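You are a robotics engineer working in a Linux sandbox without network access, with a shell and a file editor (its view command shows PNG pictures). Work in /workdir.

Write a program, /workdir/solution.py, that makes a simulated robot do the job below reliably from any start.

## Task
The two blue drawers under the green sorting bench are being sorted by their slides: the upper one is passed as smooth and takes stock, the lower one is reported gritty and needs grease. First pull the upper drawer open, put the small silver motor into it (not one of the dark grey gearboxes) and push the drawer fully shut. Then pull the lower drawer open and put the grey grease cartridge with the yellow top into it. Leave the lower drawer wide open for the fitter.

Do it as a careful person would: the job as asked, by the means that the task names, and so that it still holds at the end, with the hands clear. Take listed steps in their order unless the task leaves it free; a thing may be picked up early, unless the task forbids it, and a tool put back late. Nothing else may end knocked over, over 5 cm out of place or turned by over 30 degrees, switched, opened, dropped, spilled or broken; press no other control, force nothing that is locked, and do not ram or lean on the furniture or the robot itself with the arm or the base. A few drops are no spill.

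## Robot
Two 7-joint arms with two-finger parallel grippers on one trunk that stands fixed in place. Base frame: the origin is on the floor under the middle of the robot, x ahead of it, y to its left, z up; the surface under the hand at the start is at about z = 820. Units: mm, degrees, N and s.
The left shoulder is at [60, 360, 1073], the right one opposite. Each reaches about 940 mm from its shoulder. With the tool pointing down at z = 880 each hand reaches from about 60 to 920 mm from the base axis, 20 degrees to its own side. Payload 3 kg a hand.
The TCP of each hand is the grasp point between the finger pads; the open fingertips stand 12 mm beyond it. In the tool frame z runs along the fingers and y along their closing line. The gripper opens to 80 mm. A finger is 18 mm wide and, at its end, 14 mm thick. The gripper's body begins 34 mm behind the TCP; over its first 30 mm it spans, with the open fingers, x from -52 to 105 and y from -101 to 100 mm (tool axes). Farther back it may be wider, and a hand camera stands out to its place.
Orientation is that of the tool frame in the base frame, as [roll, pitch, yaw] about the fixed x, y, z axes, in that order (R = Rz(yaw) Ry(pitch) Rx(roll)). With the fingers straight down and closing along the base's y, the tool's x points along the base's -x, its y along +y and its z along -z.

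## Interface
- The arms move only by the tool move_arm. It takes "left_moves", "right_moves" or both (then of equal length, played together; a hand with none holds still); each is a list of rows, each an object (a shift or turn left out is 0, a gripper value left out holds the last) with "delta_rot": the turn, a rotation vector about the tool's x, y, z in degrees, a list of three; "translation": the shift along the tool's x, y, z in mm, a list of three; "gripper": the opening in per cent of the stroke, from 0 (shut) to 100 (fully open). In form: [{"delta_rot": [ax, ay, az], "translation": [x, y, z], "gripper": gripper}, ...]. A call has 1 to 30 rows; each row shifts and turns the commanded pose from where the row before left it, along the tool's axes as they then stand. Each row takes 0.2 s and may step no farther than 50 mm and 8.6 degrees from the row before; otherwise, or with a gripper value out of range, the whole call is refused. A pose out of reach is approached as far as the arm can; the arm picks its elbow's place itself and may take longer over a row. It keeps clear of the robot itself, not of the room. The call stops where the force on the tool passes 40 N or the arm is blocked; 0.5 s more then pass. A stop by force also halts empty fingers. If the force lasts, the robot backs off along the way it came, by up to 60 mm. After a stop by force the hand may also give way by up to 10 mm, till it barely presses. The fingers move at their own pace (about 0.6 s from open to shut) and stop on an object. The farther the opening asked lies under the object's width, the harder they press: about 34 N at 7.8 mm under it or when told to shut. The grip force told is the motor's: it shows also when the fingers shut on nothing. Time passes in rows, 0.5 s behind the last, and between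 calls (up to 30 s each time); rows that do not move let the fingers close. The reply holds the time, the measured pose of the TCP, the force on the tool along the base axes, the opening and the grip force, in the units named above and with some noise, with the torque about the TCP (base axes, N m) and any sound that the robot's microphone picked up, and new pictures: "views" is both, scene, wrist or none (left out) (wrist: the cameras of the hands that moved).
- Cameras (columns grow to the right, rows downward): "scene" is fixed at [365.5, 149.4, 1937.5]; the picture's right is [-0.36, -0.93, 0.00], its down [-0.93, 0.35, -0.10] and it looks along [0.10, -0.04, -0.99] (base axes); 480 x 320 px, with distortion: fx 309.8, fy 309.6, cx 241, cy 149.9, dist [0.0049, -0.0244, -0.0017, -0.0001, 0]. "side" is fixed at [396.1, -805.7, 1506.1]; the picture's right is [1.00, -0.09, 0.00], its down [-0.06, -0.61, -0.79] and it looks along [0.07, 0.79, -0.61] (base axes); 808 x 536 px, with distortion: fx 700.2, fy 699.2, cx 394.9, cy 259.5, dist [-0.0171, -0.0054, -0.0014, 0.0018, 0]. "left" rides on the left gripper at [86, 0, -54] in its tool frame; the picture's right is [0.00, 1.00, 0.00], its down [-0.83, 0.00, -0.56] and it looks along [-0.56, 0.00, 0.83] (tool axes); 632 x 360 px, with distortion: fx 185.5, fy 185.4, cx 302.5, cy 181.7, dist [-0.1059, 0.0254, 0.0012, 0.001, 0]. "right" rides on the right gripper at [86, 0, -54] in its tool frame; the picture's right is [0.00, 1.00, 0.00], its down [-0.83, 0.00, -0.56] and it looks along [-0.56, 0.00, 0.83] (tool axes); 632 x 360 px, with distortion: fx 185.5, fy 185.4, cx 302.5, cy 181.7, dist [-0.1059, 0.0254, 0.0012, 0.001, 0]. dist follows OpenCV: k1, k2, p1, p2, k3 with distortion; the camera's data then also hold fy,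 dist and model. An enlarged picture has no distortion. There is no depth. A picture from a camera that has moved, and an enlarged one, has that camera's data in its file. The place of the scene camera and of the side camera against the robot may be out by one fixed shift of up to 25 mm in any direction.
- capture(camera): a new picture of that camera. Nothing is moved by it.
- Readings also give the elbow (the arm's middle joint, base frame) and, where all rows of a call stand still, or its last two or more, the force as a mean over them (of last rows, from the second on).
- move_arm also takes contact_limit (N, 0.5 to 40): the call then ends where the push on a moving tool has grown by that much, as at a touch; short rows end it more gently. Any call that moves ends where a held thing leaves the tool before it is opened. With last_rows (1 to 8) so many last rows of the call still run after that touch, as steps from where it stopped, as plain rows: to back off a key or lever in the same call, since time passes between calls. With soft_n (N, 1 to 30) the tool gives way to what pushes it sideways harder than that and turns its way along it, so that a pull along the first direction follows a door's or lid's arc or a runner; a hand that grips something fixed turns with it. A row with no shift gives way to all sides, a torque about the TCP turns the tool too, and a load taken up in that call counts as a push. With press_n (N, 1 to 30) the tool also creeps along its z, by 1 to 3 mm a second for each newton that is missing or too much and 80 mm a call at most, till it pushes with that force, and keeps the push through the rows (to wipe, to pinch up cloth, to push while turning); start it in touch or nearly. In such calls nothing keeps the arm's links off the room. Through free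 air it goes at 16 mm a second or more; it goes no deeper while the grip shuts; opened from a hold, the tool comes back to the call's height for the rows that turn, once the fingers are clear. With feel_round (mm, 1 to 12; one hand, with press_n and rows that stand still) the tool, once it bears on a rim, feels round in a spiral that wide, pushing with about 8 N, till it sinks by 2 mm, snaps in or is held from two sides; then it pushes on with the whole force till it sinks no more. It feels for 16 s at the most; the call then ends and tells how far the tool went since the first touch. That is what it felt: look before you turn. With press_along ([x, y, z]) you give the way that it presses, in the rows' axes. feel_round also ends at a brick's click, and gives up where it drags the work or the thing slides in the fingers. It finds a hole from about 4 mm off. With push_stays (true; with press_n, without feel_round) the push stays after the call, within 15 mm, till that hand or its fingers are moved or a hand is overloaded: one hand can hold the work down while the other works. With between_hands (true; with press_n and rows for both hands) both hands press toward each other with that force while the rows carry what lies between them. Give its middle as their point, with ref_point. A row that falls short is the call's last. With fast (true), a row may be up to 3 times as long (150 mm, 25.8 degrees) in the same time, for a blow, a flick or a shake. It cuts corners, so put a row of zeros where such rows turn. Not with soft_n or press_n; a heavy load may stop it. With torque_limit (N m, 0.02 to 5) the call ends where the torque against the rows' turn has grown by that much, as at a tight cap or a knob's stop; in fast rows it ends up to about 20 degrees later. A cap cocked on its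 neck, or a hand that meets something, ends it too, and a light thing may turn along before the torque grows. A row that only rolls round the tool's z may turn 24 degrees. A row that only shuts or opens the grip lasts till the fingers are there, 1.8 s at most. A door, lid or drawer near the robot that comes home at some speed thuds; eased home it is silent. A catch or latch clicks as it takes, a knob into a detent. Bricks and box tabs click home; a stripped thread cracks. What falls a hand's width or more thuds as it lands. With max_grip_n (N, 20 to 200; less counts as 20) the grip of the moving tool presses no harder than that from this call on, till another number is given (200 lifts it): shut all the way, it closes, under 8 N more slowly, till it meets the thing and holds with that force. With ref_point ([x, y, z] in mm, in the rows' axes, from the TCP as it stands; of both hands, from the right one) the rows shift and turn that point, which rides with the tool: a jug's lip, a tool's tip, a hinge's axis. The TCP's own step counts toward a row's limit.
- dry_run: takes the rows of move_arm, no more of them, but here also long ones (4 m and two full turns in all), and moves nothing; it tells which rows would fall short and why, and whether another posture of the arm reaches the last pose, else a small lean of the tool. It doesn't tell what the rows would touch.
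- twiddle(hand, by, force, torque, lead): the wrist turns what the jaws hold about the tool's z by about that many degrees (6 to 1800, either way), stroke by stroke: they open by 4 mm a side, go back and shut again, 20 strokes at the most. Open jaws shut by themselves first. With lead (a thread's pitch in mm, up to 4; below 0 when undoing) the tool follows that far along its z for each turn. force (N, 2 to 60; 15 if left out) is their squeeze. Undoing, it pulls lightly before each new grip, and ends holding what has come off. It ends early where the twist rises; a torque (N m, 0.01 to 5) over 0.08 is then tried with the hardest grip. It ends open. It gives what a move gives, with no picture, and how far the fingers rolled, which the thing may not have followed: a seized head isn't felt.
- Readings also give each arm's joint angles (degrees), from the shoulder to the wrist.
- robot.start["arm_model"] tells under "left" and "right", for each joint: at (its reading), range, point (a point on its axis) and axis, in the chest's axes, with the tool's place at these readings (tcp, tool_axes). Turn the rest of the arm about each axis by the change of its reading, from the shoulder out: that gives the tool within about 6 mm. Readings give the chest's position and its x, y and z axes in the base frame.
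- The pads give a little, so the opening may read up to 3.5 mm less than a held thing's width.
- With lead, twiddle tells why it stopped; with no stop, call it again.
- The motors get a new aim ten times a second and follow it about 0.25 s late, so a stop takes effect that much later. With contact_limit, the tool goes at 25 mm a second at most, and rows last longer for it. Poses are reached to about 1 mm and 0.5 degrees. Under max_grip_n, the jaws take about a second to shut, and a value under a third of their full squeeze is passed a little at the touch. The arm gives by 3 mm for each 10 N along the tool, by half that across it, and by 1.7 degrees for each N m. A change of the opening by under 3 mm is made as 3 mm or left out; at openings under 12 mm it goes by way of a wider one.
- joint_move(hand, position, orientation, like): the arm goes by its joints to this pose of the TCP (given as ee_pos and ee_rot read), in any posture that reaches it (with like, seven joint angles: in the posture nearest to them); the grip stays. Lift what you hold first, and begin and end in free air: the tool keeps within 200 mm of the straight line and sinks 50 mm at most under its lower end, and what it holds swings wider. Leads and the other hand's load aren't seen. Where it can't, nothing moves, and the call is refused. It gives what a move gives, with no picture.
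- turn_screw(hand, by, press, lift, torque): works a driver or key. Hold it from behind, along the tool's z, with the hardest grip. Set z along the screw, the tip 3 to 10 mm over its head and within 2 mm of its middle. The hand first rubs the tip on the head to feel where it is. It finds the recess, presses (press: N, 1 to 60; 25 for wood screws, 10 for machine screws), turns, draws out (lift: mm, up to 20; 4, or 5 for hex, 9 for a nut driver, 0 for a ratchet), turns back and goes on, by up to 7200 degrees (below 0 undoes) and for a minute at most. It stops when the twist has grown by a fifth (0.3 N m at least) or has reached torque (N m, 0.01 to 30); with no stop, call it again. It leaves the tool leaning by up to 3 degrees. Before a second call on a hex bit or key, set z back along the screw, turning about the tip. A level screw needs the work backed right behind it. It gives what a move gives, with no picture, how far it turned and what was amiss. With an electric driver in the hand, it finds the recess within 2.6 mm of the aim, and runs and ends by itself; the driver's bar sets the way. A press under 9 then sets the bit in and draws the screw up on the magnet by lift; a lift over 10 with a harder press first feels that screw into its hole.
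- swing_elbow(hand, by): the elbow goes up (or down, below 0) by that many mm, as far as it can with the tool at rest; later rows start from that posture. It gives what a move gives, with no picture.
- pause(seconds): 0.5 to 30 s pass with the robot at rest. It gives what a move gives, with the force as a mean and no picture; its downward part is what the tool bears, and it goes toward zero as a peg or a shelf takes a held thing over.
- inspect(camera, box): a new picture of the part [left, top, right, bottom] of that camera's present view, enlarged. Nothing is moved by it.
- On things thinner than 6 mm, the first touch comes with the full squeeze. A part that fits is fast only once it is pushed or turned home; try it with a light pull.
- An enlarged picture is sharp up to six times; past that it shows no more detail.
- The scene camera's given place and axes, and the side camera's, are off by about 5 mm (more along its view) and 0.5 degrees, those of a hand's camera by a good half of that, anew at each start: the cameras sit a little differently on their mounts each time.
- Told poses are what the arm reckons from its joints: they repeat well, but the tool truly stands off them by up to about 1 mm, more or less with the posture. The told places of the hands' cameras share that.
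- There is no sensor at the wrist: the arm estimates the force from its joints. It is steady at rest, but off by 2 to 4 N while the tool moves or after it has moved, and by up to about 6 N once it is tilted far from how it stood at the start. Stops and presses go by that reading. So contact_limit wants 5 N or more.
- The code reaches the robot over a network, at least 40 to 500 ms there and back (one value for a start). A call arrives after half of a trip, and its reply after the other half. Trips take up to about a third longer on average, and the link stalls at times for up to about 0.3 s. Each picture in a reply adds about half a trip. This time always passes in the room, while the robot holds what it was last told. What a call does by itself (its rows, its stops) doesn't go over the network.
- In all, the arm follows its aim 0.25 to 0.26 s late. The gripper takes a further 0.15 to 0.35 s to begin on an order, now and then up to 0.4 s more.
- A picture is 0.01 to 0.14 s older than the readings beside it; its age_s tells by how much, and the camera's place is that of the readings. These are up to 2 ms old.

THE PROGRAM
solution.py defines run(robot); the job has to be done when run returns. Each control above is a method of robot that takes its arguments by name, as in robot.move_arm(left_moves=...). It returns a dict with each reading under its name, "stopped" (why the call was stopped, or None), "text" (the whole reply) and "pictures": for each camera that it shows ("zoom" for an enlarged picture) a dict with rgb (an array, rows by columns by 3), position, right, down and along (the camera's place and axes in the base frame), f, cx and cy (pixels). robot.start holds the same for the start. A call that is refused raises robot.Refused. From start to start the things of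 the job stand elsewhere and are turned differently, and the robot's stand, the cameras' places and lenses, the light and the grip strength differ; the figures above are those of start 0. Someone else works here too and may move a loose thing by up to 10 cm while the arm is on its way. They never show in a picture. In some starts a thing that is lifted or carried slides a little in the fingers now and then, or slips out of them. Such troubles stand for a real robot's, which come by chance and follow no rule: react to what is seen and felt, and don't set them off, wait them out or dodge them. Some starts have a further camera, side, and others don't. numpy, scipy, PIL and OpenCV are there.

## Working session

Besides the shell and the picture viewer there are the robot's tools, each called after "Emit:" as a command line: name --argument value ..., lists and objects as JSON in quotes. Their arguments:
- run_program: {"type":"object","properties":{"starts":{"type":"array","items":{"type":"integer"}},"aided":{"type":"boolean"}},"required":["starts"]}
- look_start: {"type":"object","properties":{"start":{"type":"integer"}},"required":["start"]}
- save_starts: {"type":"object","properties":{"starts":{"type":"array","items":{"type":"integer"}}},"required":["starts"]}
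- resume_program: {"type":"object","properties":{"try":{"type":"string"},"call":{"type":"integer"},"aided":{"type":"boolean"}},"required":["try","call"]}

Start 0 reads:
time: 0.0
left_ee_pos: [560.9, 339.0, 1045.9]
left_ee_rot: [180.0, 0.0, -179.9]
left_ft_force: [0.0, 0.0, 0.0]
left_wrist_torque: [0.0, 0.0, 0.0]
left_width: 80.0
left_gripper_force: 0.1
left_joint angles: [-1.3, -6.3, 3.6, 129.8, 0.5, 56.4, 2.1]
left_elbow: [108.0, 356.0, 1396.0]
right_ee_pos: [631.7, -139.4, 1136.9]
right_ee_rot: [180.0, 0.0, 180.0]
right_ft_force: [0.0, 0.0, 0.0]
right_wrist_torque: [0.0, 0.0, 0.0]
right_width: 80.0
right_gripper_force: 0.1
right_joint angles: [16.9, 9.5, 4.6, 96.7, -0.8, 73.9, 21.6]
right_elbow: [185.1, -315.1, 1371.0]
chest position: [0.2, -0.0, 1073.0]
chest axes: [[1.0, 0.0, 0.0], [0.0, 1.0, 0.0], [0.0, 0.0, 1.0]]
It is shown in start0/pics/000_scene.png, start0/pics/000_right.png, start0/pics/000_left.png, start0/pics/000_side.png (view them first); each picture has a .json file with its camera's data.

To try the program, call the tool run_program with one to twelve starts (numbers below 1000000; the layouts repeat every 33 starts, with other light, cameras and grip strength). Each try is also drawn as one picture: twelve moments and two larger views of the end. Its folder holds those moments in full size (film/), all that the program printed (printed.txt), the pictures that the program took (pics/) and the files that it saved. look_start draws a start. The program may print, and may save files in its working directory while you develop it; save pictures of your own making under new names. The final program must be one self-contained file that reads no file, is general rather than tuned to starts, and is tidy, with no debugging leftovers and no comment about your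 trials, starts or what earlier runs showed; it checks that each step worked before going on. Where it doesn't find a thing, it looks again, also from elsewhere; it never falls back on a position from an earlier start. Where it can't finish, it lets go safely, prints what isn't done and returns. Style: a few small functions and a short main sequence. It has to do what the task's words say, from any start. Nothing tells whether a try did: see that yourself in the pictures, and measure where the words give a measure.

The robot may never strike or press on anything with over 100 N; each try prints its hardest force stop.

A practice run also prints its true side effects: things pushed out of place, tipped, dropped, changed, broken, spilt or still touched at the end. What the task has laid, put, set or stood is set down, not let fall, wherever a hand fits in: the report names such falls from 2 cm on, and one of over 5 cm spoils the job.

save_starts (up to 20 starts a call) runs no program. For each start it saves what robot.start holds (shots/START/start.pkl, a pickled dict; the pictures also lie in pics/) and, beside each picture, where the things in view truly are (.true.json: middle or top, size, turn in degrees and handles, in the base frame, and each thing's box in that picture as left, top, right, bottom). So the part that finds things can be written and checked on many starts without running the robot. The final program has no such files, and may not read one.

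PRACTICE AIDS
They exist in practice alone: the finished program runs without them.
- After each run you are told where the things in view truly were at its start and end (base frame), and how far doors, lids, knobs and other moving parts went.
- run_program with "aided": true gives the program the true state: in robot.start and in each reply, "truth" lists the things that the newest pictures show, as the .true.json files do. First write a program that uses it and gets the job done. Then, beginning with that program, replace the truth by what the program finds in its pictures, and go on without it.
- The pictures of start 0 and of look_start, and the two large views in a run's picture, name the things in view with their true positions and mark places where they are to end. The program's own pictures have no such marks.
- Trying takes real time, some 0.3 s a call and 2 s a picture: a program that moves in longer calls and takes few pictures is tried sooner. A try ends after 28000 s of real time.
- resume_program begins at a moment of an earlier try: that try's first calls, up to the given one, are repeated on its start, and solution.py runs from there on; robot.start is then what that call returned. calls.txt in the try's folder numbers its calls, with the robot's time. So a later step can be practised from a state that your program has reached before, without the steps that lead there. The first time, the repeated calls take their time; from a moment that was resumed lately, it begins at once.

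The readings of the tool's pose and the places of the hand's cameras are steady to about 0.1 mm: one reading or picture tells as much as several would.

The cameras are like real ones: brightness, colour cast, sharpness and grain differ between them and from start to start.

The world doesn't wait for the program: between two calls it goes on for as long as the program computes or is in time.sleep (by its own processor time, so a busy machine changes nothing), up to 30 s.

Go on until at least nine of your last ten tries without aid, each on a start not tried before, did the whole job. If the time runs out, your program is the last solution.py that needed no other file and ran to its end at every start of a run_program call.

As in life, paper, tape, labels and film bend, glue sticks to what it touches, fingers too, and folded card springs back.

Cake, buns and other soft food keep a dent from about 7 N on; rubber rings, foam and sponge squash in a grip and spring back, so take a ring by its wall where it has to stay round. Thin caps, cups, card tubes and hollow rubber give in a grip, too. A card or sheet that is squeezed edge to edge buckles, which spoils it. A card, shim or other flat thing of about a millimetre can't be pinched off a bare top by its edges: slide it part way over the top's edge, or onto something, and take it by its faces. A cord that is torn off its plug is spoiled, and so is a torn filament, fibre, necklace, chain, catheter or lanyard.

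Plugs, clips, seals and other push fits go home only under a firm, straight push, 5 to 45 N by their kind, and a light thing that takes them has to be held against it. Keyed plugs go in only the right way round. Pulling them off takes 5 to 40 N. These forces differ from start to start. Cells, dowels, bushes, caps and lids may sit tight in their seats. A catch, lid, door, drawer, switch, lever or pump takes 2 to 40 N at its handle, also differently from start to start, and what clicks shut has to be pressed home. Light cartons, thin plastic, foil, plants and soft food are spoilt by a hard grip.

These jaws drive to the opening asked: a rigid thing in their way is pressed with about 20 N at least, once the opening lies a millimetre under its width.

```bash
cd /workdir; ls -laR . | head -50; cat start0/pics/*.json; nproc; python3 -c "import cv2, scipy, numpy, sys; print(cv2.__version__, scipy.__version__, numpy.__version__, sys.version)"; pip list 2>/dev/null
```

```text
.:
total 16
drwxr-xr-x  4 agent agent 4096 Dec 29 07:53 .
drwxr-xr-x 22 root  root  4096 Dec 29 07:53 ..
drwxr-xr-x  2 agent agent 4096 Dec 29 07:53 pics
drwxr-xr-x  3 agent agent 4096 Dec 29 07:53 start0

./pics:
total 8
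drwxr-xr-x 2 agent agent 4096 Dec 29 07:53 .
drwxr-xr-x 4 agent agent 4096 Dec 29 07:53 ..

./start0:
total 12
drwxr-xr-x 3 agent agent 4096 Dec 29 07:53 .
drwxr-xr-x 4 agent agent 4096 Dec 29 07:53 ..
drwxr-xr-x 2 agent agent 4096 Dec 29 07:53 pics

./start0/pics:
total 1292
drwxr-xr-x 2 agent agent   4096 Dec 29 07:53 .
drwxr-xr-x 3 agent agent   4096 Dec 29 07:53 ..
-rw-r--r-- 1 agent agent    271 Jan  1  1970 000_left.json
-rw-r--r-- 1 agent agent 235024 Jan  1  1970 000_left.png
-rw-r--r-- 1 agent agent    271 Jan  1  1970 000_right.json
-rw-r--r-- 1 agent agent 314676 Jan  1  1970 000_right.png
-rw-r--r-- 1 agent agent    276 Jan  1  1970 000_scene.json
-rw-r--r-- 1 agent agent 235477 Jan  1  1970 000_scene.png
-rw-r--r-- 1 agent agent    275 Jan  1  1970 000_side.json
-rw-r--r-- 1 agent agent 504106 Jan  1  1970 000_side.png
{"position": [474.4, 338.6, 1099.5], "right": [-0.0014, 1.0, -0.0008], "down": [0.8265, 0.0015, 0.5629], "along": [0.5629, 0.0002, -0.8265], "f": 185.5, "cx": 302.5, "cy": 181.7, "fy": 185.4, "dist": [-0.1059, 0.0254, 0.0012, 0.001, 0], "model": "radial", "age_s": 0.022}{"position": [546.2, -139.5, 1191.2], "right": [-0.0007, 1.0, 0.0006], "down": [0.8273, 0.0002, 0.5618], "along": [0.5618, 0.0009, -0.8273], "f": 185.5, "cx": 302.5, "cy": 181.7, "fy": 185.4, "dist": [-0.1059, 0.0254, 0.0012, 0.001, 0], "model": "radial", "age_s": 0.036}{"position": [365.5, 149.4, 1937.5], "right": [-0.356, -0.9345, 0.0], "down": [-0.9294, 0.3541, -0.1042], "along": [0.0974, -0.0371, -0.9946], "f": 309.8, "cx": 241.0, "cy": 149.9, "fy": 309.6, "dist": [0.0049, -0.0244, -0.0017, -0.0001, 0], "model": "radial", "age_s": 0.062}{"position": [396.1, -805.7, 1506.1], "right": [0.9959, -0.09, 0.0], "down": [-0.0552, -0.6107, -0.7899], "along": [0.0711, 0.7867, -0.6132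], "f": 700.2, "cx": 394.9, "cy": 259.5, "fy": 699.2, "dist": [-0.0171, -0.0054, -0.0014, 0.0018, 0], "model": "radial", "age_s": 0.077}2
4.12.0 1.16.1 2.3.5 3.13.15 (main, Aug  5 2026, 12:25:43) [GCC 15.3.0]
```

View /workdir/start0/pics/000_scene.png

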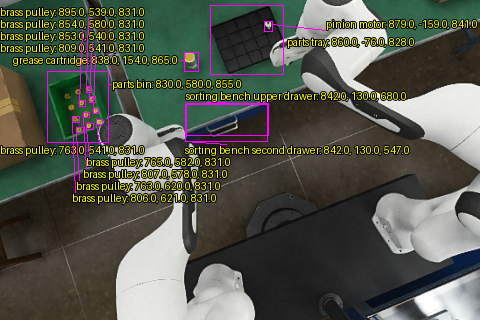

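View /workdir/start0/pics/000_side.png

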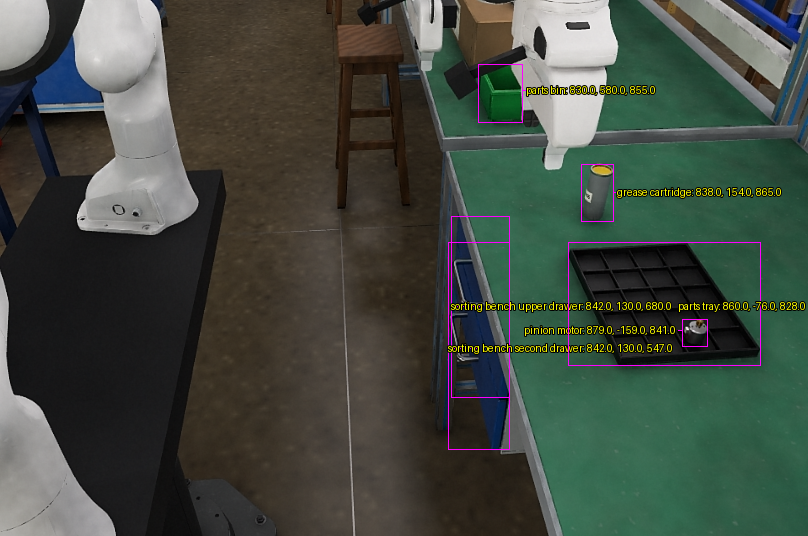

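View /workdir/start0/pics/000_left.png

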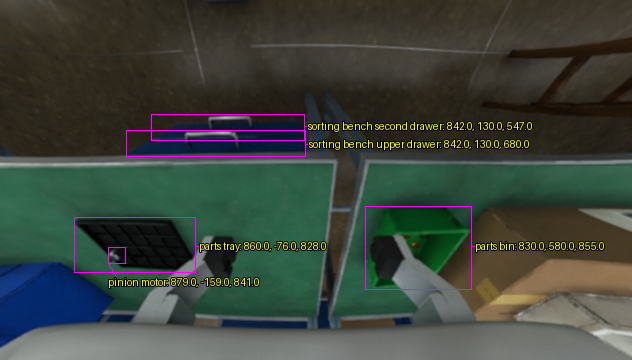

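View /workdir/start0/pics/000_right.png

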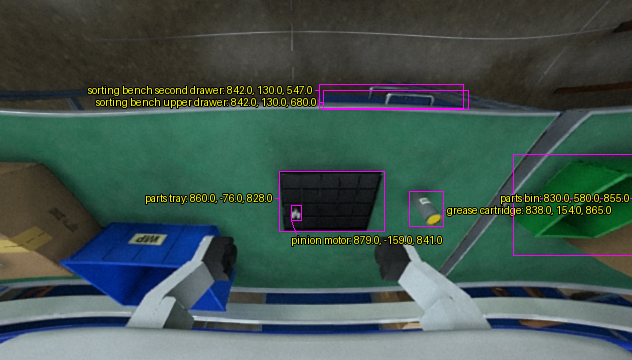

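Emit:
save_starts --starts '[0,1,2,3,4,5,6,7,8,9,10,11,12,13,14,15,16,17,18,19]'

```text
shots/0: start.pkl, pics/000_scene.true.json, pics/000_right.true.json, pics/000_left.true.json, pics/000_side.true.json
shots/1: start.pkl, pics/000_scene.true.json, pics/000_right.true.json, pics/000_left.true.json, pics/000_side.true.json
shots/2: start.pkl, pics/000_scene.true.json, pics/000_right.true.json, pics/000_left.true.json, pics/000_side.true.json
shots/3: start.pkl, pics/000_scene.true.json, pics/000_right.true.json, pics/000_left.true.json, pics/000_side.true.json
shots/4: start.pkl, pics/000_scene.true.json, pics/000_right.true.json, pics/000_left.true.json, pics/000_side.true.json
shots/5: start.pkl, pics/000_scene.true.json, pics/000_right.true.json, pics/000_left.true.json, pics/000_side.true.json
shots/6: start.pkl, pics/000_scene.true.json, pics/000_right.true.json, pics/000_left.true.json, pics/000_side.true.json
shots/7: start.pkl, pics/000_scene.true.json, pics/000_right.true.json, pics/000_left.true.json, pics/000_side.true.json
shots/8: start.pkl, pics/000_scene.true.json, pics/000_right.true.json, pics/000_left.true.json, pics/000_side.true.json
shots/9: start.pkl, pics/000_scene.true.json, pics/000_right.true.json, pics/000_left.true.json, pics/000_side.true.json
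shots/10: start.pkl, pics/000_scene.true.json, pics/000_right.true.json, pics/000_left.true.json, pics/000_side.true.json
shots/11: start.pkl, pics/000_scene.true.json, pics/000_right.true.json, pics/000_left.true.json, pics/000_side.true.json
shots/12: start.pkl, pics/000_scene.true.json, pics/000_right.true.json, pics/000_left.true.json, pics/000_side.true.json
shots/13: start.pkl, pics/000_scene.true.json, pics/000_right.true.json, pics/000_left.true.json, pics/000_side.true.json
shots/14: start.pkl, pics/000_scene.true.json, pics/000_right.true.json, pics/000_left.true.json, pics/000_side.true.json
shots/15: start.pkl, pics/000_scene.true.json, pics/000_right.true.json, pics/000_left.true.json, pics/000_side.true.json
shots/16: start.pkl, pics/000_scene.true.json, pics/000_right.true.json, pics/000_left.true.json, pics/000_side.true.json
shots/17: start.pkl, pics/000_scene.true.json, pics/000_right.true.json, pics/000_left.true.json, pics/000_side.true.json
shots/18: start.pkl, pics/000_scene.true.json, pics/000_right.true.json, pics/000_left.true.json, pics/000_side.true.json
shots/19: start.pkl, pics/000_scene.true.json, pics/000_right.true.json, pics/000_left.true.json, pics/000_side.true.json
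```

Emit:
save_starts --starts '[20,21,22,23,24,25,26,27,28,29,30,31,32]'

```text
shots/20: start.pkl, pics/000_scene.true.json, pics/000_right.true.json, pics/000_left.true.json, pics/000_side.true.json
shots/21: start.pkl, pics/000_scene.true.json, pics/000_right.true.json, pics/000_left.true.json, pics/000_side.true.json
shots/22: start.pkl, pics/000_scene.true.json, pics/000_right.true.json, pics/000_left.true.json, pics/000_side.true.json
shots/23: start.pkl, pics/000_scene.true.json, pics/000_right.true.json, pics/000_left.true.json, pics/000_side.true.json
shots/24: start.pkl, pics/000_scene.true.json, pics/000_right.true.json, pics/000_left.true.json, pics/000_side.true.json
shots/25: start.pkl, pics/000_scene.true.json, pics/000_right.true.json, pics/000_left.true.json, pics/000_side.true.json
shots/26: start.pkl, pics/000_scene.true.json, pics/000_right.true.json, pics/000_left.true.json, pics/000_side.true.json
shots/27: start.pkl, pics/000_scene.true.json, pics/000_right.true.json, pics/000_left.true.json, pics/000_side.true.json
shots/28: start.pkl, pics/000_scene.true.json, pics/000_right.true.json, pics/000_left.true.json, pics/000_side.true.json
shots/29: start.pkl, pics/000_scene.true.json, pics/000_right.true.json, pics/000_left.true.json, pics/000_side.true.json
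shots/30: start.pkl, pics/000_scene.true.json, pics/000_right.true.json, pics/000_left.true.json, pics/000_side.true.json
shots/31: start.pkl, pics/000_scene.true.json, pics/000_right.true.json, pics/000_left.true.json, pics/000_side.true.json
shots/32: start.pkl, pics/000_scene.true.json, pics/000_right.true.json, pics/000_left.true.json, pics/000_side.true.json
```

```bash
cd /workdir; ls -R shots/0 shots/1; for c in scene side left right; do echo $c; cat shots/0/pics/000_$c.true.json; echo; done; python3 -c "
import pickle
d=pickle.load(open('shots/0/start.pkl','rb'))
for k,v in d.items():
    if k=='pictures':
        for c,p in v.items(): print(c,{a:(b.shape if a=='rgb' else b) for a,b in p.items()})
    else: print(k,repr(v))
"
```

```text
shots/0:
pics
start.pkl

shots/0/pics:
000_left.json
000_left.png
000_left.true.json
000_right.json
000_right.png
000_right.true.json
000_scene.json
000_scene.png
000_scene.true.json
000_side.json
000_side.png
000_side.true.json

shots/1:
pics
start.pkl

shots/1/pics:
000_left.json
000_left.png
000_left.true.json
000_right.json
000_right.png
000_right.true.json
000_scene.json
000_scene.png
000_scene.true.json
000_side.json
000_side.png
000_side.true.json
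scene
{"time_s": 0.0, "things": [{"name": "sorting bench upper drawer", "centre": [842.0, 130.0, 680.0], "handles": [[610.0, 130.0, 704.0]], "moves": "slides", "axis": [-1.0, 0.0, 0.0], "now": 0.0, "shut_open": [0.0, 416.0], "box": [186, 103, 268, 135]}, {"name": "pinion motor", "centre": [879.0, -159.0, 841.0], "size": [29.0, 25.0, 37.0], "yaw": 176.0, "tilt": 0, "foot_top_z": [823.0, 860.0], "box": [264, 21, 272, 31]}, {"name": "sorting bench second drawer", "centre": [842.0, 130.0, 547.0], "handles": [[610.0, 130.0, 570.0]], "moves": "slides", "axis": [-1.0, 0.0, 0.0], "now": 0.0, "shut_open": [0.0, 416.0], "box": [185, 104, 267, 141]}, {"name": "grease cartridge", "centre": [838.0, 154.0, 865.0], "size": [36.0, 35.0, 90.0], "yaw": -98.0, "tilt": 0, "foot_top_z": [820.0, 910.0], "box": [184, 52, 198, 71]}, {"name": "brass pulley", "centre": [763.0, 541.0, 831.0], "size": [20.0, 20.0, 15.0], "yaw": 93.0, "tilt": 0, "foot_top_z": [824.0, 839.0], "box": [96, 119, 102, 124]}, {"name": "brass pulley", "centre": [765.0, 582.0, 831.0], "size": [20.0, 20.0, 15.0], "yaw": 7.0, "tilt": 0, "foot_top_z": [824.0, 839.0], "box": [86, 123, 93, 129]}, {"name": "brass pulley", "centre": [809.0, 541.0, 831.0], "size": [20.0, 20.0, 15.0], "yaw": 13.0, "tilt": 0, "foot_top_z": [824.0, 839.0], "box": [93, 108, 98, 113]}, {"name": "parts tray", "centre": [860.0, -76.0, 828.0], "size": [238.0, 192.0, 16.0], "yaw": -90.0, "tilt": 0, "foot_top_z": [820.0, 836.0], "box": [210, 5, 283, 74]}, {"name": "brass pulley", "centre": [807.0, 578.0, 831.0], "size": [20.0, 20.0, 15.0], "yaw": -84.0, "tilt": 0, "foot_top_z": [824.0, 839.0], "box": [83, 112, 89, 117]}, {"name": "brass pulley", "centre": [763.0, 620.0, 831.0], "size": [20.0, 20.0, 15.0], "yaw": -157.0, "tilt": 0, "foot_top_z": [824.0, 839.0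], "box": [76, 127, 83, 132]}, {"name": "parts bin", "centre": [830.0, 580.0, 855.0], "size": [140.0, 200.0, 70.0], "yaw": -90.0, "tilt": 0, "foot_top_z": [820.0, 890.0], "box": [47, 71, 108, 142]}, {"name": "brass pulley", "centre": [853.0, 540.0, 831.0], "size": [20.0, 20.0, 15.0], "yaw": -135.0, "tilt": 0, "foot_top_z": [824.0, 839.0], "box": [89, 96, 95, 102]}, {"name": "brass pulley", "centre": [806.0, 621.0, 831.0], "size": [20.0, 20.0, 15.0], "yaw": -111.0, "tilt": 0, "foot_top_z": [824.0, 839.0], "box": [72, 116, 79, 122]}, {"name": "brass pulley", "centre": [854.0, 580.0, 831.0], "size": [20.0, 20.0, 15.0], "yaw": 143.0, "tilt": 0, "foot_top_z": [824.0, 839.0], "box": [79, 100, 85, 106]}, {"name": "brass pulley", "centre": [895.0, 539.0, 831.0], "size": [20.0, 20.0, 15.0], "yaw": 52.0, "tilt": 0, "foot_top_z": [824.0, 839.0], "box": [86, 86, 91, 92]}]}
side
{"time_s": 0.0, "things": [{"name": "sorting bench upper drawer", "centre": [842.0, 130.0, 680.0], "handles": [[610.0, 130.0, 704.0]], "moves": "slides", "axis": [-1.0, 0.0, 0.0], "now": 0.0, "shut_open": [0.0, 416.0], "box": [451, 216, 509, 397]}, {"name": "pinion motor", "centre": [879.0, -159.0, 841.0], "size": [29.0, 25.0, 37.0], "yaw": 176.0, "tilt": 0, "foot_top_z": [823.0, 860.0], "box": [682, 319, 707, 346]}, {"name": "sorting bench second drawer", "centre": [842.0, 130.0, 547.0], "handles": [[610.0, 130.0, 570.0]], "moves": "slides", "axis": [-1.0, 0.0, 0.0], "now": 0.0, "shut_open": [0.0, 416.0], "box": [448, 242, 509, 449]}, {"name": "grease cartridge", "centre": [838.0, 154.0, 865.0], "size": [36.0, 35.0, 90.0], "yaw": -98.0, "tilt": 0, "foot_top_z": [820.0, 910.0], "box": [581, 164, 613, 221]}, {"name": "brass pulley", "centre": [763.0, 541.0, 831.0], "size": [20.0, 20.0, 15.0], "yaw": 93.0, "tilt":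 0, "foot_top_z": [824.0, 839.0]}, {"name": "brass pulley", "centre": [765.0, 582.0, 831.0], "size": [20.0, 20.0, 15.0], "yaw": 7.0, "tilt": 0, "foot_top_z": [824.0, 839.0]}, {"name": "brass pulley", "centre": [809.0, 541.0, 831.0], "size": [20.0, 20.0, 15.0], "yaw": 13.0, "tilt": 0, "foot_top_z": [824.0, 839.0]}, {"name": "parts tray", "centre": [860.0, -76.0, 828.0], "size": [238.0, 192.0, 16.0], "yaw": -90.0, "tilt": 0, "foot_top_z": [820.0, 836.0], "box": [568, 242, 760, 365]}, {"name": "brass pulley", "centre": [807.0, 578.0, 831.0], "size": [20.0, 20.0, 15.0], "yaw": -84.0, "tilt": 0, "foot_top_z": [824.0, 839.0]}, {"name": "brass pulley", "centre": [763.0, 620.0, 831.0], "size": [20.0, 20.0, 15.0], "yaw": -157.0, "tilt": 0, "foot_top_z": [824.0, 839.0]}, {"name": "parts bin", "centre": [830.0, 580.0, 855.0], "size": [140.0, 200.0, 70.0], "yaw": -90.0, "tilt": 0, "foot_top_z": [820.0, 890.0], "box": [478, 64, 522, 122]}, {"name": "brass pulley", "centre": [853.0, 540.0, 831.0], "size": [20.0, 20.0, 15.0], "yaw": -135.0, "tilt": 0, "foot_top_z": [824.0, 839.0]}, {"name": "brass pulley", "centre": [806.0, 621.0, 831.0], "size": [20.0, 20.0, 15.0], "yaw": -111.0, "tilt": 0, "foot_top_z": [824.0, 839.0]}, {"name": "brass pulley", "centre": [854.0, 580.0, 831.0], "size": [20.0, 20.0, 15.0], "yaw": 143.0, "tilt": 0, "foot_top_z": [824.0, 839.0]}, {"name": "brass pulley", "centre": [895.0, 539.0, 831.0], "size": [20.0, 20.0, 15.0], "yaw": 52.0, "tilt": 0, "foot_top_z": [824.0, 839.0]}]}
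left
{"time_s": 0.0, "things": [{"name": "sorting bench upper drawer", "centre": [842.0, 130.0, 680.0], "handles": [[610.0, 130.0, 704.0]], "moves": "slides", "axis": [-1.0, 0.0, 0.0], "now": 0.0, "shut_open": [0.0, 416.0], "box": [126, 130, 305, 156]}, {"name": "pinion motor", "centre": [879.0, -159.0, 841.0], "size": [29.0, 25.0, 37.0], "yaw": 176.0, "tilt": 0, "foot_top_z": [823.0, 860.0], "box": [108, 247, 125, 263]}, {"name": "sorting bench second drawer", "centre": [842.0, 130.0, 547.0], "handles": [[610.0, 130.0, 570.0]], "moves": "slides", "axis": [-1.0, 0.0, 0.0], "now": 0.0, "shut_open": [0.0, 416.0], "box": [151, 114, 304, 140]}, {"name": "grease cartridge", "centre": [838.0, 154.0, 865.0], "size": [36.0, 35.0, 90.0], "yaw": -98.0, "tilt": 0, "foot_top_z": [820.0, 910.0]}, {"name": "brass pulley", "centre": [763.0, 541.0, 831.0], "size": [20.0, 20.0, 15.0], "yaw": 93.0, "tilt": 0, "foot_top_z": [824.0, 839.0]}, {"name": "brass pulley", "centre": [765.0, 582.0, 831.0], "size": [20.0, 20.0, 15.0], "yaw": 7.0, "tilt": 0, "foot_top_z": [824.0, 839.0]}, {"name": "brass pulley", "centre": [809.0, 541.0, 831.0], "size": [20.0, 20.0, 15.0], "yaw": 13.0, "tilt": 0, "foot_top_z": [824.0, 839.0]}, {"name": "parts tray", "centre": [860.0, -76.0, 828.0], "size": [238.0, 192.0, 16.0], "yaw": -90.0, "tilt": 0, "foot_top_z": [820.0, 836.0], "box": [74, 217, 195, 272]}, {"name": "brass pulley", "centre": [807.0, 578.0, 831.0], "size": [20.0, 20.0, 15.0], "yaw": -84.0, "tilt": 0, "foot_top_z": [824.0, 839.0]}, {"name": "brass pulley", "centre": [763.0, 620.0, 831.0], "size": [20.0, 20.0, 15.0], "yaw": -157.0, "tilt": 0, "foot_top_z": [824.0, 839.0]}, {"name": "parts bin", "centre": [830.0, 580.0, 855.0], "size": [140.0, 200.0, 70.0], "yaw": -90.0, "tilt": 0, "foot_top_z": [820.0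, 890.0], "box": [365, 206, 471, 289]}, {"name": "brass pulley", "centre": [853.0, 540.0, 831.0], "size": [20.0, 20.0, 15.0], "yaw": -135.0, "tilt": 0, "foot_top_z": [824.0, 839.0]}, {"name": "brass pulley", "centre": [806.0, 621.0, 831.0], "size": [20.0, 20.0, 15.0], "yaw": -111.0, "tilt": 0, "foot_top_z": [824.0, 839.0]}, {"name": "brass pulley", "centre": [854.0, 580.0, 831.0], "size": [20.0, 20.0, 15.0], "yaw": 143.0, "tilt": 0, "foot_top_z": [824.0, 839.0]}, {"name": "brass pulley", "centre": [895.0, 539.0, 831.0], "size": [20.0, 20.0, 15.0], "yaw": 52.0, "tilt": 0, "foot_top_z": [824.0, 839.0]}]}
right
{"time_s": 0.0, "things": [{"name": "sorting bench upper drawer", "centre": [842.0, 130.0, 680.0], "handles": [[610.0, 130.0, 704.0]], "moves": "slides", "axis": [-1.0, 0.0, 0.0], "now": 0.0, "shut_open": [0.0, 416.0], "box": [323, 90, 468, 109]}, {"name": "pinion motor", "centre": [879.0, -159.0, 841.0], "size": [29.0, 25.0, 37.0], "yaw": 176.0, "tilt": 0, "foot_top_z": [823.0, 860.0], "box": [291, 205, 301, 220]}, {"name": "sorting bench second drawer", "centre": [842.0, 130.0, 547.0], "handles": [[610.0, 130.0, 570.0]], "moves": "slides", "axis": [-1.0, 0.0, 0.0], "now": 0.0, "shut_open": [0.0, 416.0], "box": [319, 84, 463, 108]}, {"name": "grease cartridge", "centre": [838.0, 154.0, 865.0], "size": [36.0, 35.0, 90.0], "yaw": -98.0, "tilt": 0, "foot_top_z": [820.0, 910.0], "box": [409, 191, 443, 226]}, {"name": "brass pulley", "centre": [763.0, 541.0, 831.0], "size": [20.0, 20.0, 15.0], "yaw": 93.0, "tilt": 0, "foot_top_z": [824.0, 839.0]}, {"name": "brass pulley", "centre": [765.0, 582.0, 831.0], "size": [20.0, 20.0, 15.0], "yaw": 7.0, "tilt": 0, "foot_top_z": [824.0, 839.0]}, {"name": "brass pulley", "centre": [809.0, 541.0, 831.0], "size": [20.0, 20.0, 15.0], "yaw":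 13.0, "tilt": 0, "foot_top_z": [824.0, 839.0]}, {"name": "parts tray", "centre": [860.0, -76.0, 828.0], "size": [238.0, 192.0, 16.0], "yaw": -90.0, "tilt": 0, "foot_top_z": [820.0, 836.0], "box": [279, 171, 384, 231]}, {"name": "brass pulley", "centre": [807.0, 578.0, 831.0], "size": [20.0, 20.0, 15.0], "yaw": -84.0, "tilt": 0, "foot_top_z": [824.0, 839.0]}, {"name": "brass pulley", "centre": [763.0, 620.0, 831.0], "size": [20.0, 20.0, 15.0], "yaw": -157.0, "tilt": 0, "foot_top_z": [824.0, 839.0]}, {"name": "parts bin", "centre": [830.0, 580.0, 855.0], "size": [140.0, 200.0, 70.0], "yaw": -90.0, "tilt": 0, "foot_top_z": [820.0, 890.0], "box": [513, 154, 795, 255]}, {"name": "brass pulley", "centre": [853.0, 540.0, 831.0], "size": [20.0, 20.0, 15.0], "yaw": -135.0, "tilt": 0, "foot_top_z": [824.0, 839.0]}, {"name": "brass pulley", "centre": [806.0, 621.0, 831.0], "size": [20.0, 20.0, 15.0], "yaw": -111.0, "tilt": 0, "foot_top_z": [824.0, 839.0]}, {"name": "brass pulley", "centre": [854.0, 580.0, 831.0], "size": [20.0, 20.0, 15.0], "yaw": 143.0, "tilt": 0, "foot_top_z": [824.0, 839.0]}, {"name": "brass pulley", "centre": [895.0, 539.0, 831.0], "size": [20.0, 20.0, 15.0], "yaw": 52.0, "tilt": 0, "foot_top_z": [824.0, 839.0]}]}
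stopped None
text 'time: 0.0\nleft_ee_pos: [560.9, 339.0, 1045.9]\nleft_ee_rot: [180.0, 0.0, -179.9]\nleft_ft_force: [0.0, 0.0, 0.0]\nleft_wrist_torque: [0.0, 0.0, 0.0]\nleft_width: 80.0\nleft_gripper_force: 0.1\nleft_joint angles: [-1.3, -6.3, 3.6, 129.8, 0.5, 56.4, 2.1]\nleft_elbow: [108.0, 356.0, 1396.0]\nright_ee_pos: [631.7, -139.4, 1136.9]\nright_ee_rot: [180.0, 0.0, 180.0]\nright_ft_force: [0.0, 0.0, 0.0]\nright_wrist_torque: [0.0, 0.0, 0.0]\nright_width: 80.0\nright_gripper_force: 0.1\nright_joint angles: [16.9, 9.5, 4.6, 96.7, -0.8, 73.9, 21.6]\nright_elbow: [185.1, -315.1, 1371.0]\nchest position: [0.2, -0.0, 1073.0]\nchest axes: [[1.0, 0.0, 0.0], [0.0, 1.0, 0.0], [0.0, 0.0, 1.0]]'
time 0.0
left_ee_pos [560.9, 339.0, 1045.9]
left_ee_rot [180.0, 0.0, -179.9]
left_ft_force [0.0, 0.0, 0.0]
left_wrist_torque [0.0, 0.0, 0.0]
left_width 80.0
left_gripper_force 0.1
left_joint angles [-1.3, -6.3, 3.6, 129.8, 0.5, 56.4, 2.1]
left_elbow [108.0, 356.0, 1396.0]
right_ee_pos [631.7, -139.4, 1136.9]
right_ee_rot [180.0, 0.0, 180.0]
right_ft_force [0.0, 0.0, 0.0]
right_wrist_torque [0.0, 0.0, 0.0]
right_width 80.0
right_gripper_force 0.1
right_joint angles [16.9, 9.5, 4.6, 96.7, -0.8, 73.9, 21.6]
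right_elbow [185.1, -315.1, 1371.0]
chest position [0.2, -0.0, 1073.0]
chest axes [[1.0, 0.0, 0.0], [0.0, 1.0, 0.0], [0.0, 0.0, 1.0]]
scene {'position': array([ 365.5,  149.4, 1937.5]), 'right': array([-0.356 , -0.9345,  0.    ]), 'down': array([-0.9294,  0.3541, -0.1042]), 'along': array([ 0.0974, -0.0371, -0.9946]), 'f': 309.8, 'cx': 241.0, 'cy': 149.9, 'fy': 309.6, 'dist': array([ 0.0049, -0.0244, -0.0017, -0.0001,  0.    ]), 'model': 'radial', 'age_s': 0.062, 'rgb': (320, 480, 3)}
right {'position': array([ 546.2, -139.5, 1191.2]), 'right': array([-7.e-04,  1.e+00,  6.e-04]), 'down': array([8.273e-01, 2.000e-04, 5.618e-01]), 'along': array([ 0.5618,  0.0009, -0.8273]), 'f': 185.5, 'cx': 302.5, 'cy': 181.7, 'fy': 185.4, 'dist': array([-0.1059,  0.0254,  0.0012,  0.001 ,  0.    ]), 'model': 'radial', 'age_s': 0.036, 'rgb': (360, 632, 3)}
left {'position': array([ 474.4,  338.6, 1099.5]), 'right': array([-1.4e-03,  1.0e+00, -8.0e-04]), 'down': array([0.8265, 0.0015, 0.5629]), 'along': array([ 5.629e-01,  2.000e-04, -8.265e-01]), 'f': 185.5, 'cx': 302.5, 'cy': 181.7, 'fy': 185.4, 'dist': array([-0.1059,  0.0254,  0.0012,  0.001 ,  0.    ]), 'model': 'radial', 'age_s': 0.022, 'rgb': (360, 632, 3)}
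side {'position': array([ 396.1, -805.7, 1506.1]), 'right': array([ 0.9959, -0.09  ,  0.    ]), 'down': array([-0.0552, -0.6107, -0.7899]), 'along': array([ 0.0711,  0.7867, -0.6132]), 'f': 700.2, 'cx': 394.9, 'cy': 259.5, 'fy': 699.2, 'dist': array([-0.0171, -0.0054, -0.0014,  0.0018,  0.    ]), 'model': 'radial', 'age_s': 0.077, 'rgb': (536, 808, 3)}
arm_model {'left': {'at': [-1.32, -6.26, 3.64, 129.78, 0.53, 56.42, 2.06], 'range': [[-164.0, 164.0], [-99.0, 99.0], [-164.0, 164.0], [6.0, 174.0], [-164.0, 164.0], [-33.0, 179.0], [-209.0, 119.0]], 'point': [[60.0, 360.0, 0.0], [60.0, 360.0, 0.0], [25.6, 359.2, 314.1], [107.5, 355.8, 323.1], [472.9, 342.1, 179.7], [472.9, 342.1, 179.7], [560.9, 339.0, 72.8]], 'axis': [[0.0, 0.0, -1.0], [-0.023, 0.9997, 0.0], [0.1089, 0.0025, -0.994], [0.0402, 0.9992, 0.0069], [-0.833, 0.0297, 0.5525], [0.0351, 0.9994, -0.0008], [-0.0006, 0.0009, 1.0]], 'slides': [False, False, False, False, False, False, False], 'tcp': [561.0, 338.9, -27.2], 'tool_axes': [[-1.0, -0.0009, -0.0006], [-0.0009, 1.0, -0.0009], [0.0006, -0.0009, -1.0]]}, 'right': {'at': [16.88, 9.47, 4.6, 96.68, -0.77, 73.91, 21.63], 'range': [[-164.0, 164.0], [-99.0, 99.0], [-164.0, 164.0], [6.0, 174.0], [-164.0, 164.0], [-33.0, 179.0], [-209.0, 119.0]], 'point': [[60.0, -360.0, 0.0], [60.0, -360.0, 0.0], [109.7, -344.9, 311.7], [185.4, -315.0, 298.2], [550.0, -171.6, 270.8], [550.0, -171.6, 270.8], [631.8, -139.1, 163.8]], 'axis': [[0.0, 0.0, 1.0], [-0.2903, 0.9569, 0.0], [0.1574, 0.0477, 0.9864], [-0.3652, 0.9309, 0.0132], [0.893, 0.3542, -0.2775], [-0.3686, 0.9296, 0.0004], [-0.0005, 0.0002, -1.0]], 'slides': [False, False, False, False, False, False, False], 'tcp': [631.8, -139.1, 63.8], 'tool_axes': [[-1.0, 0.0001, 0.0004], [0.0001, 1.0, 0.0002], [-0.0005, 0.0002, -1.0]]}}
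```

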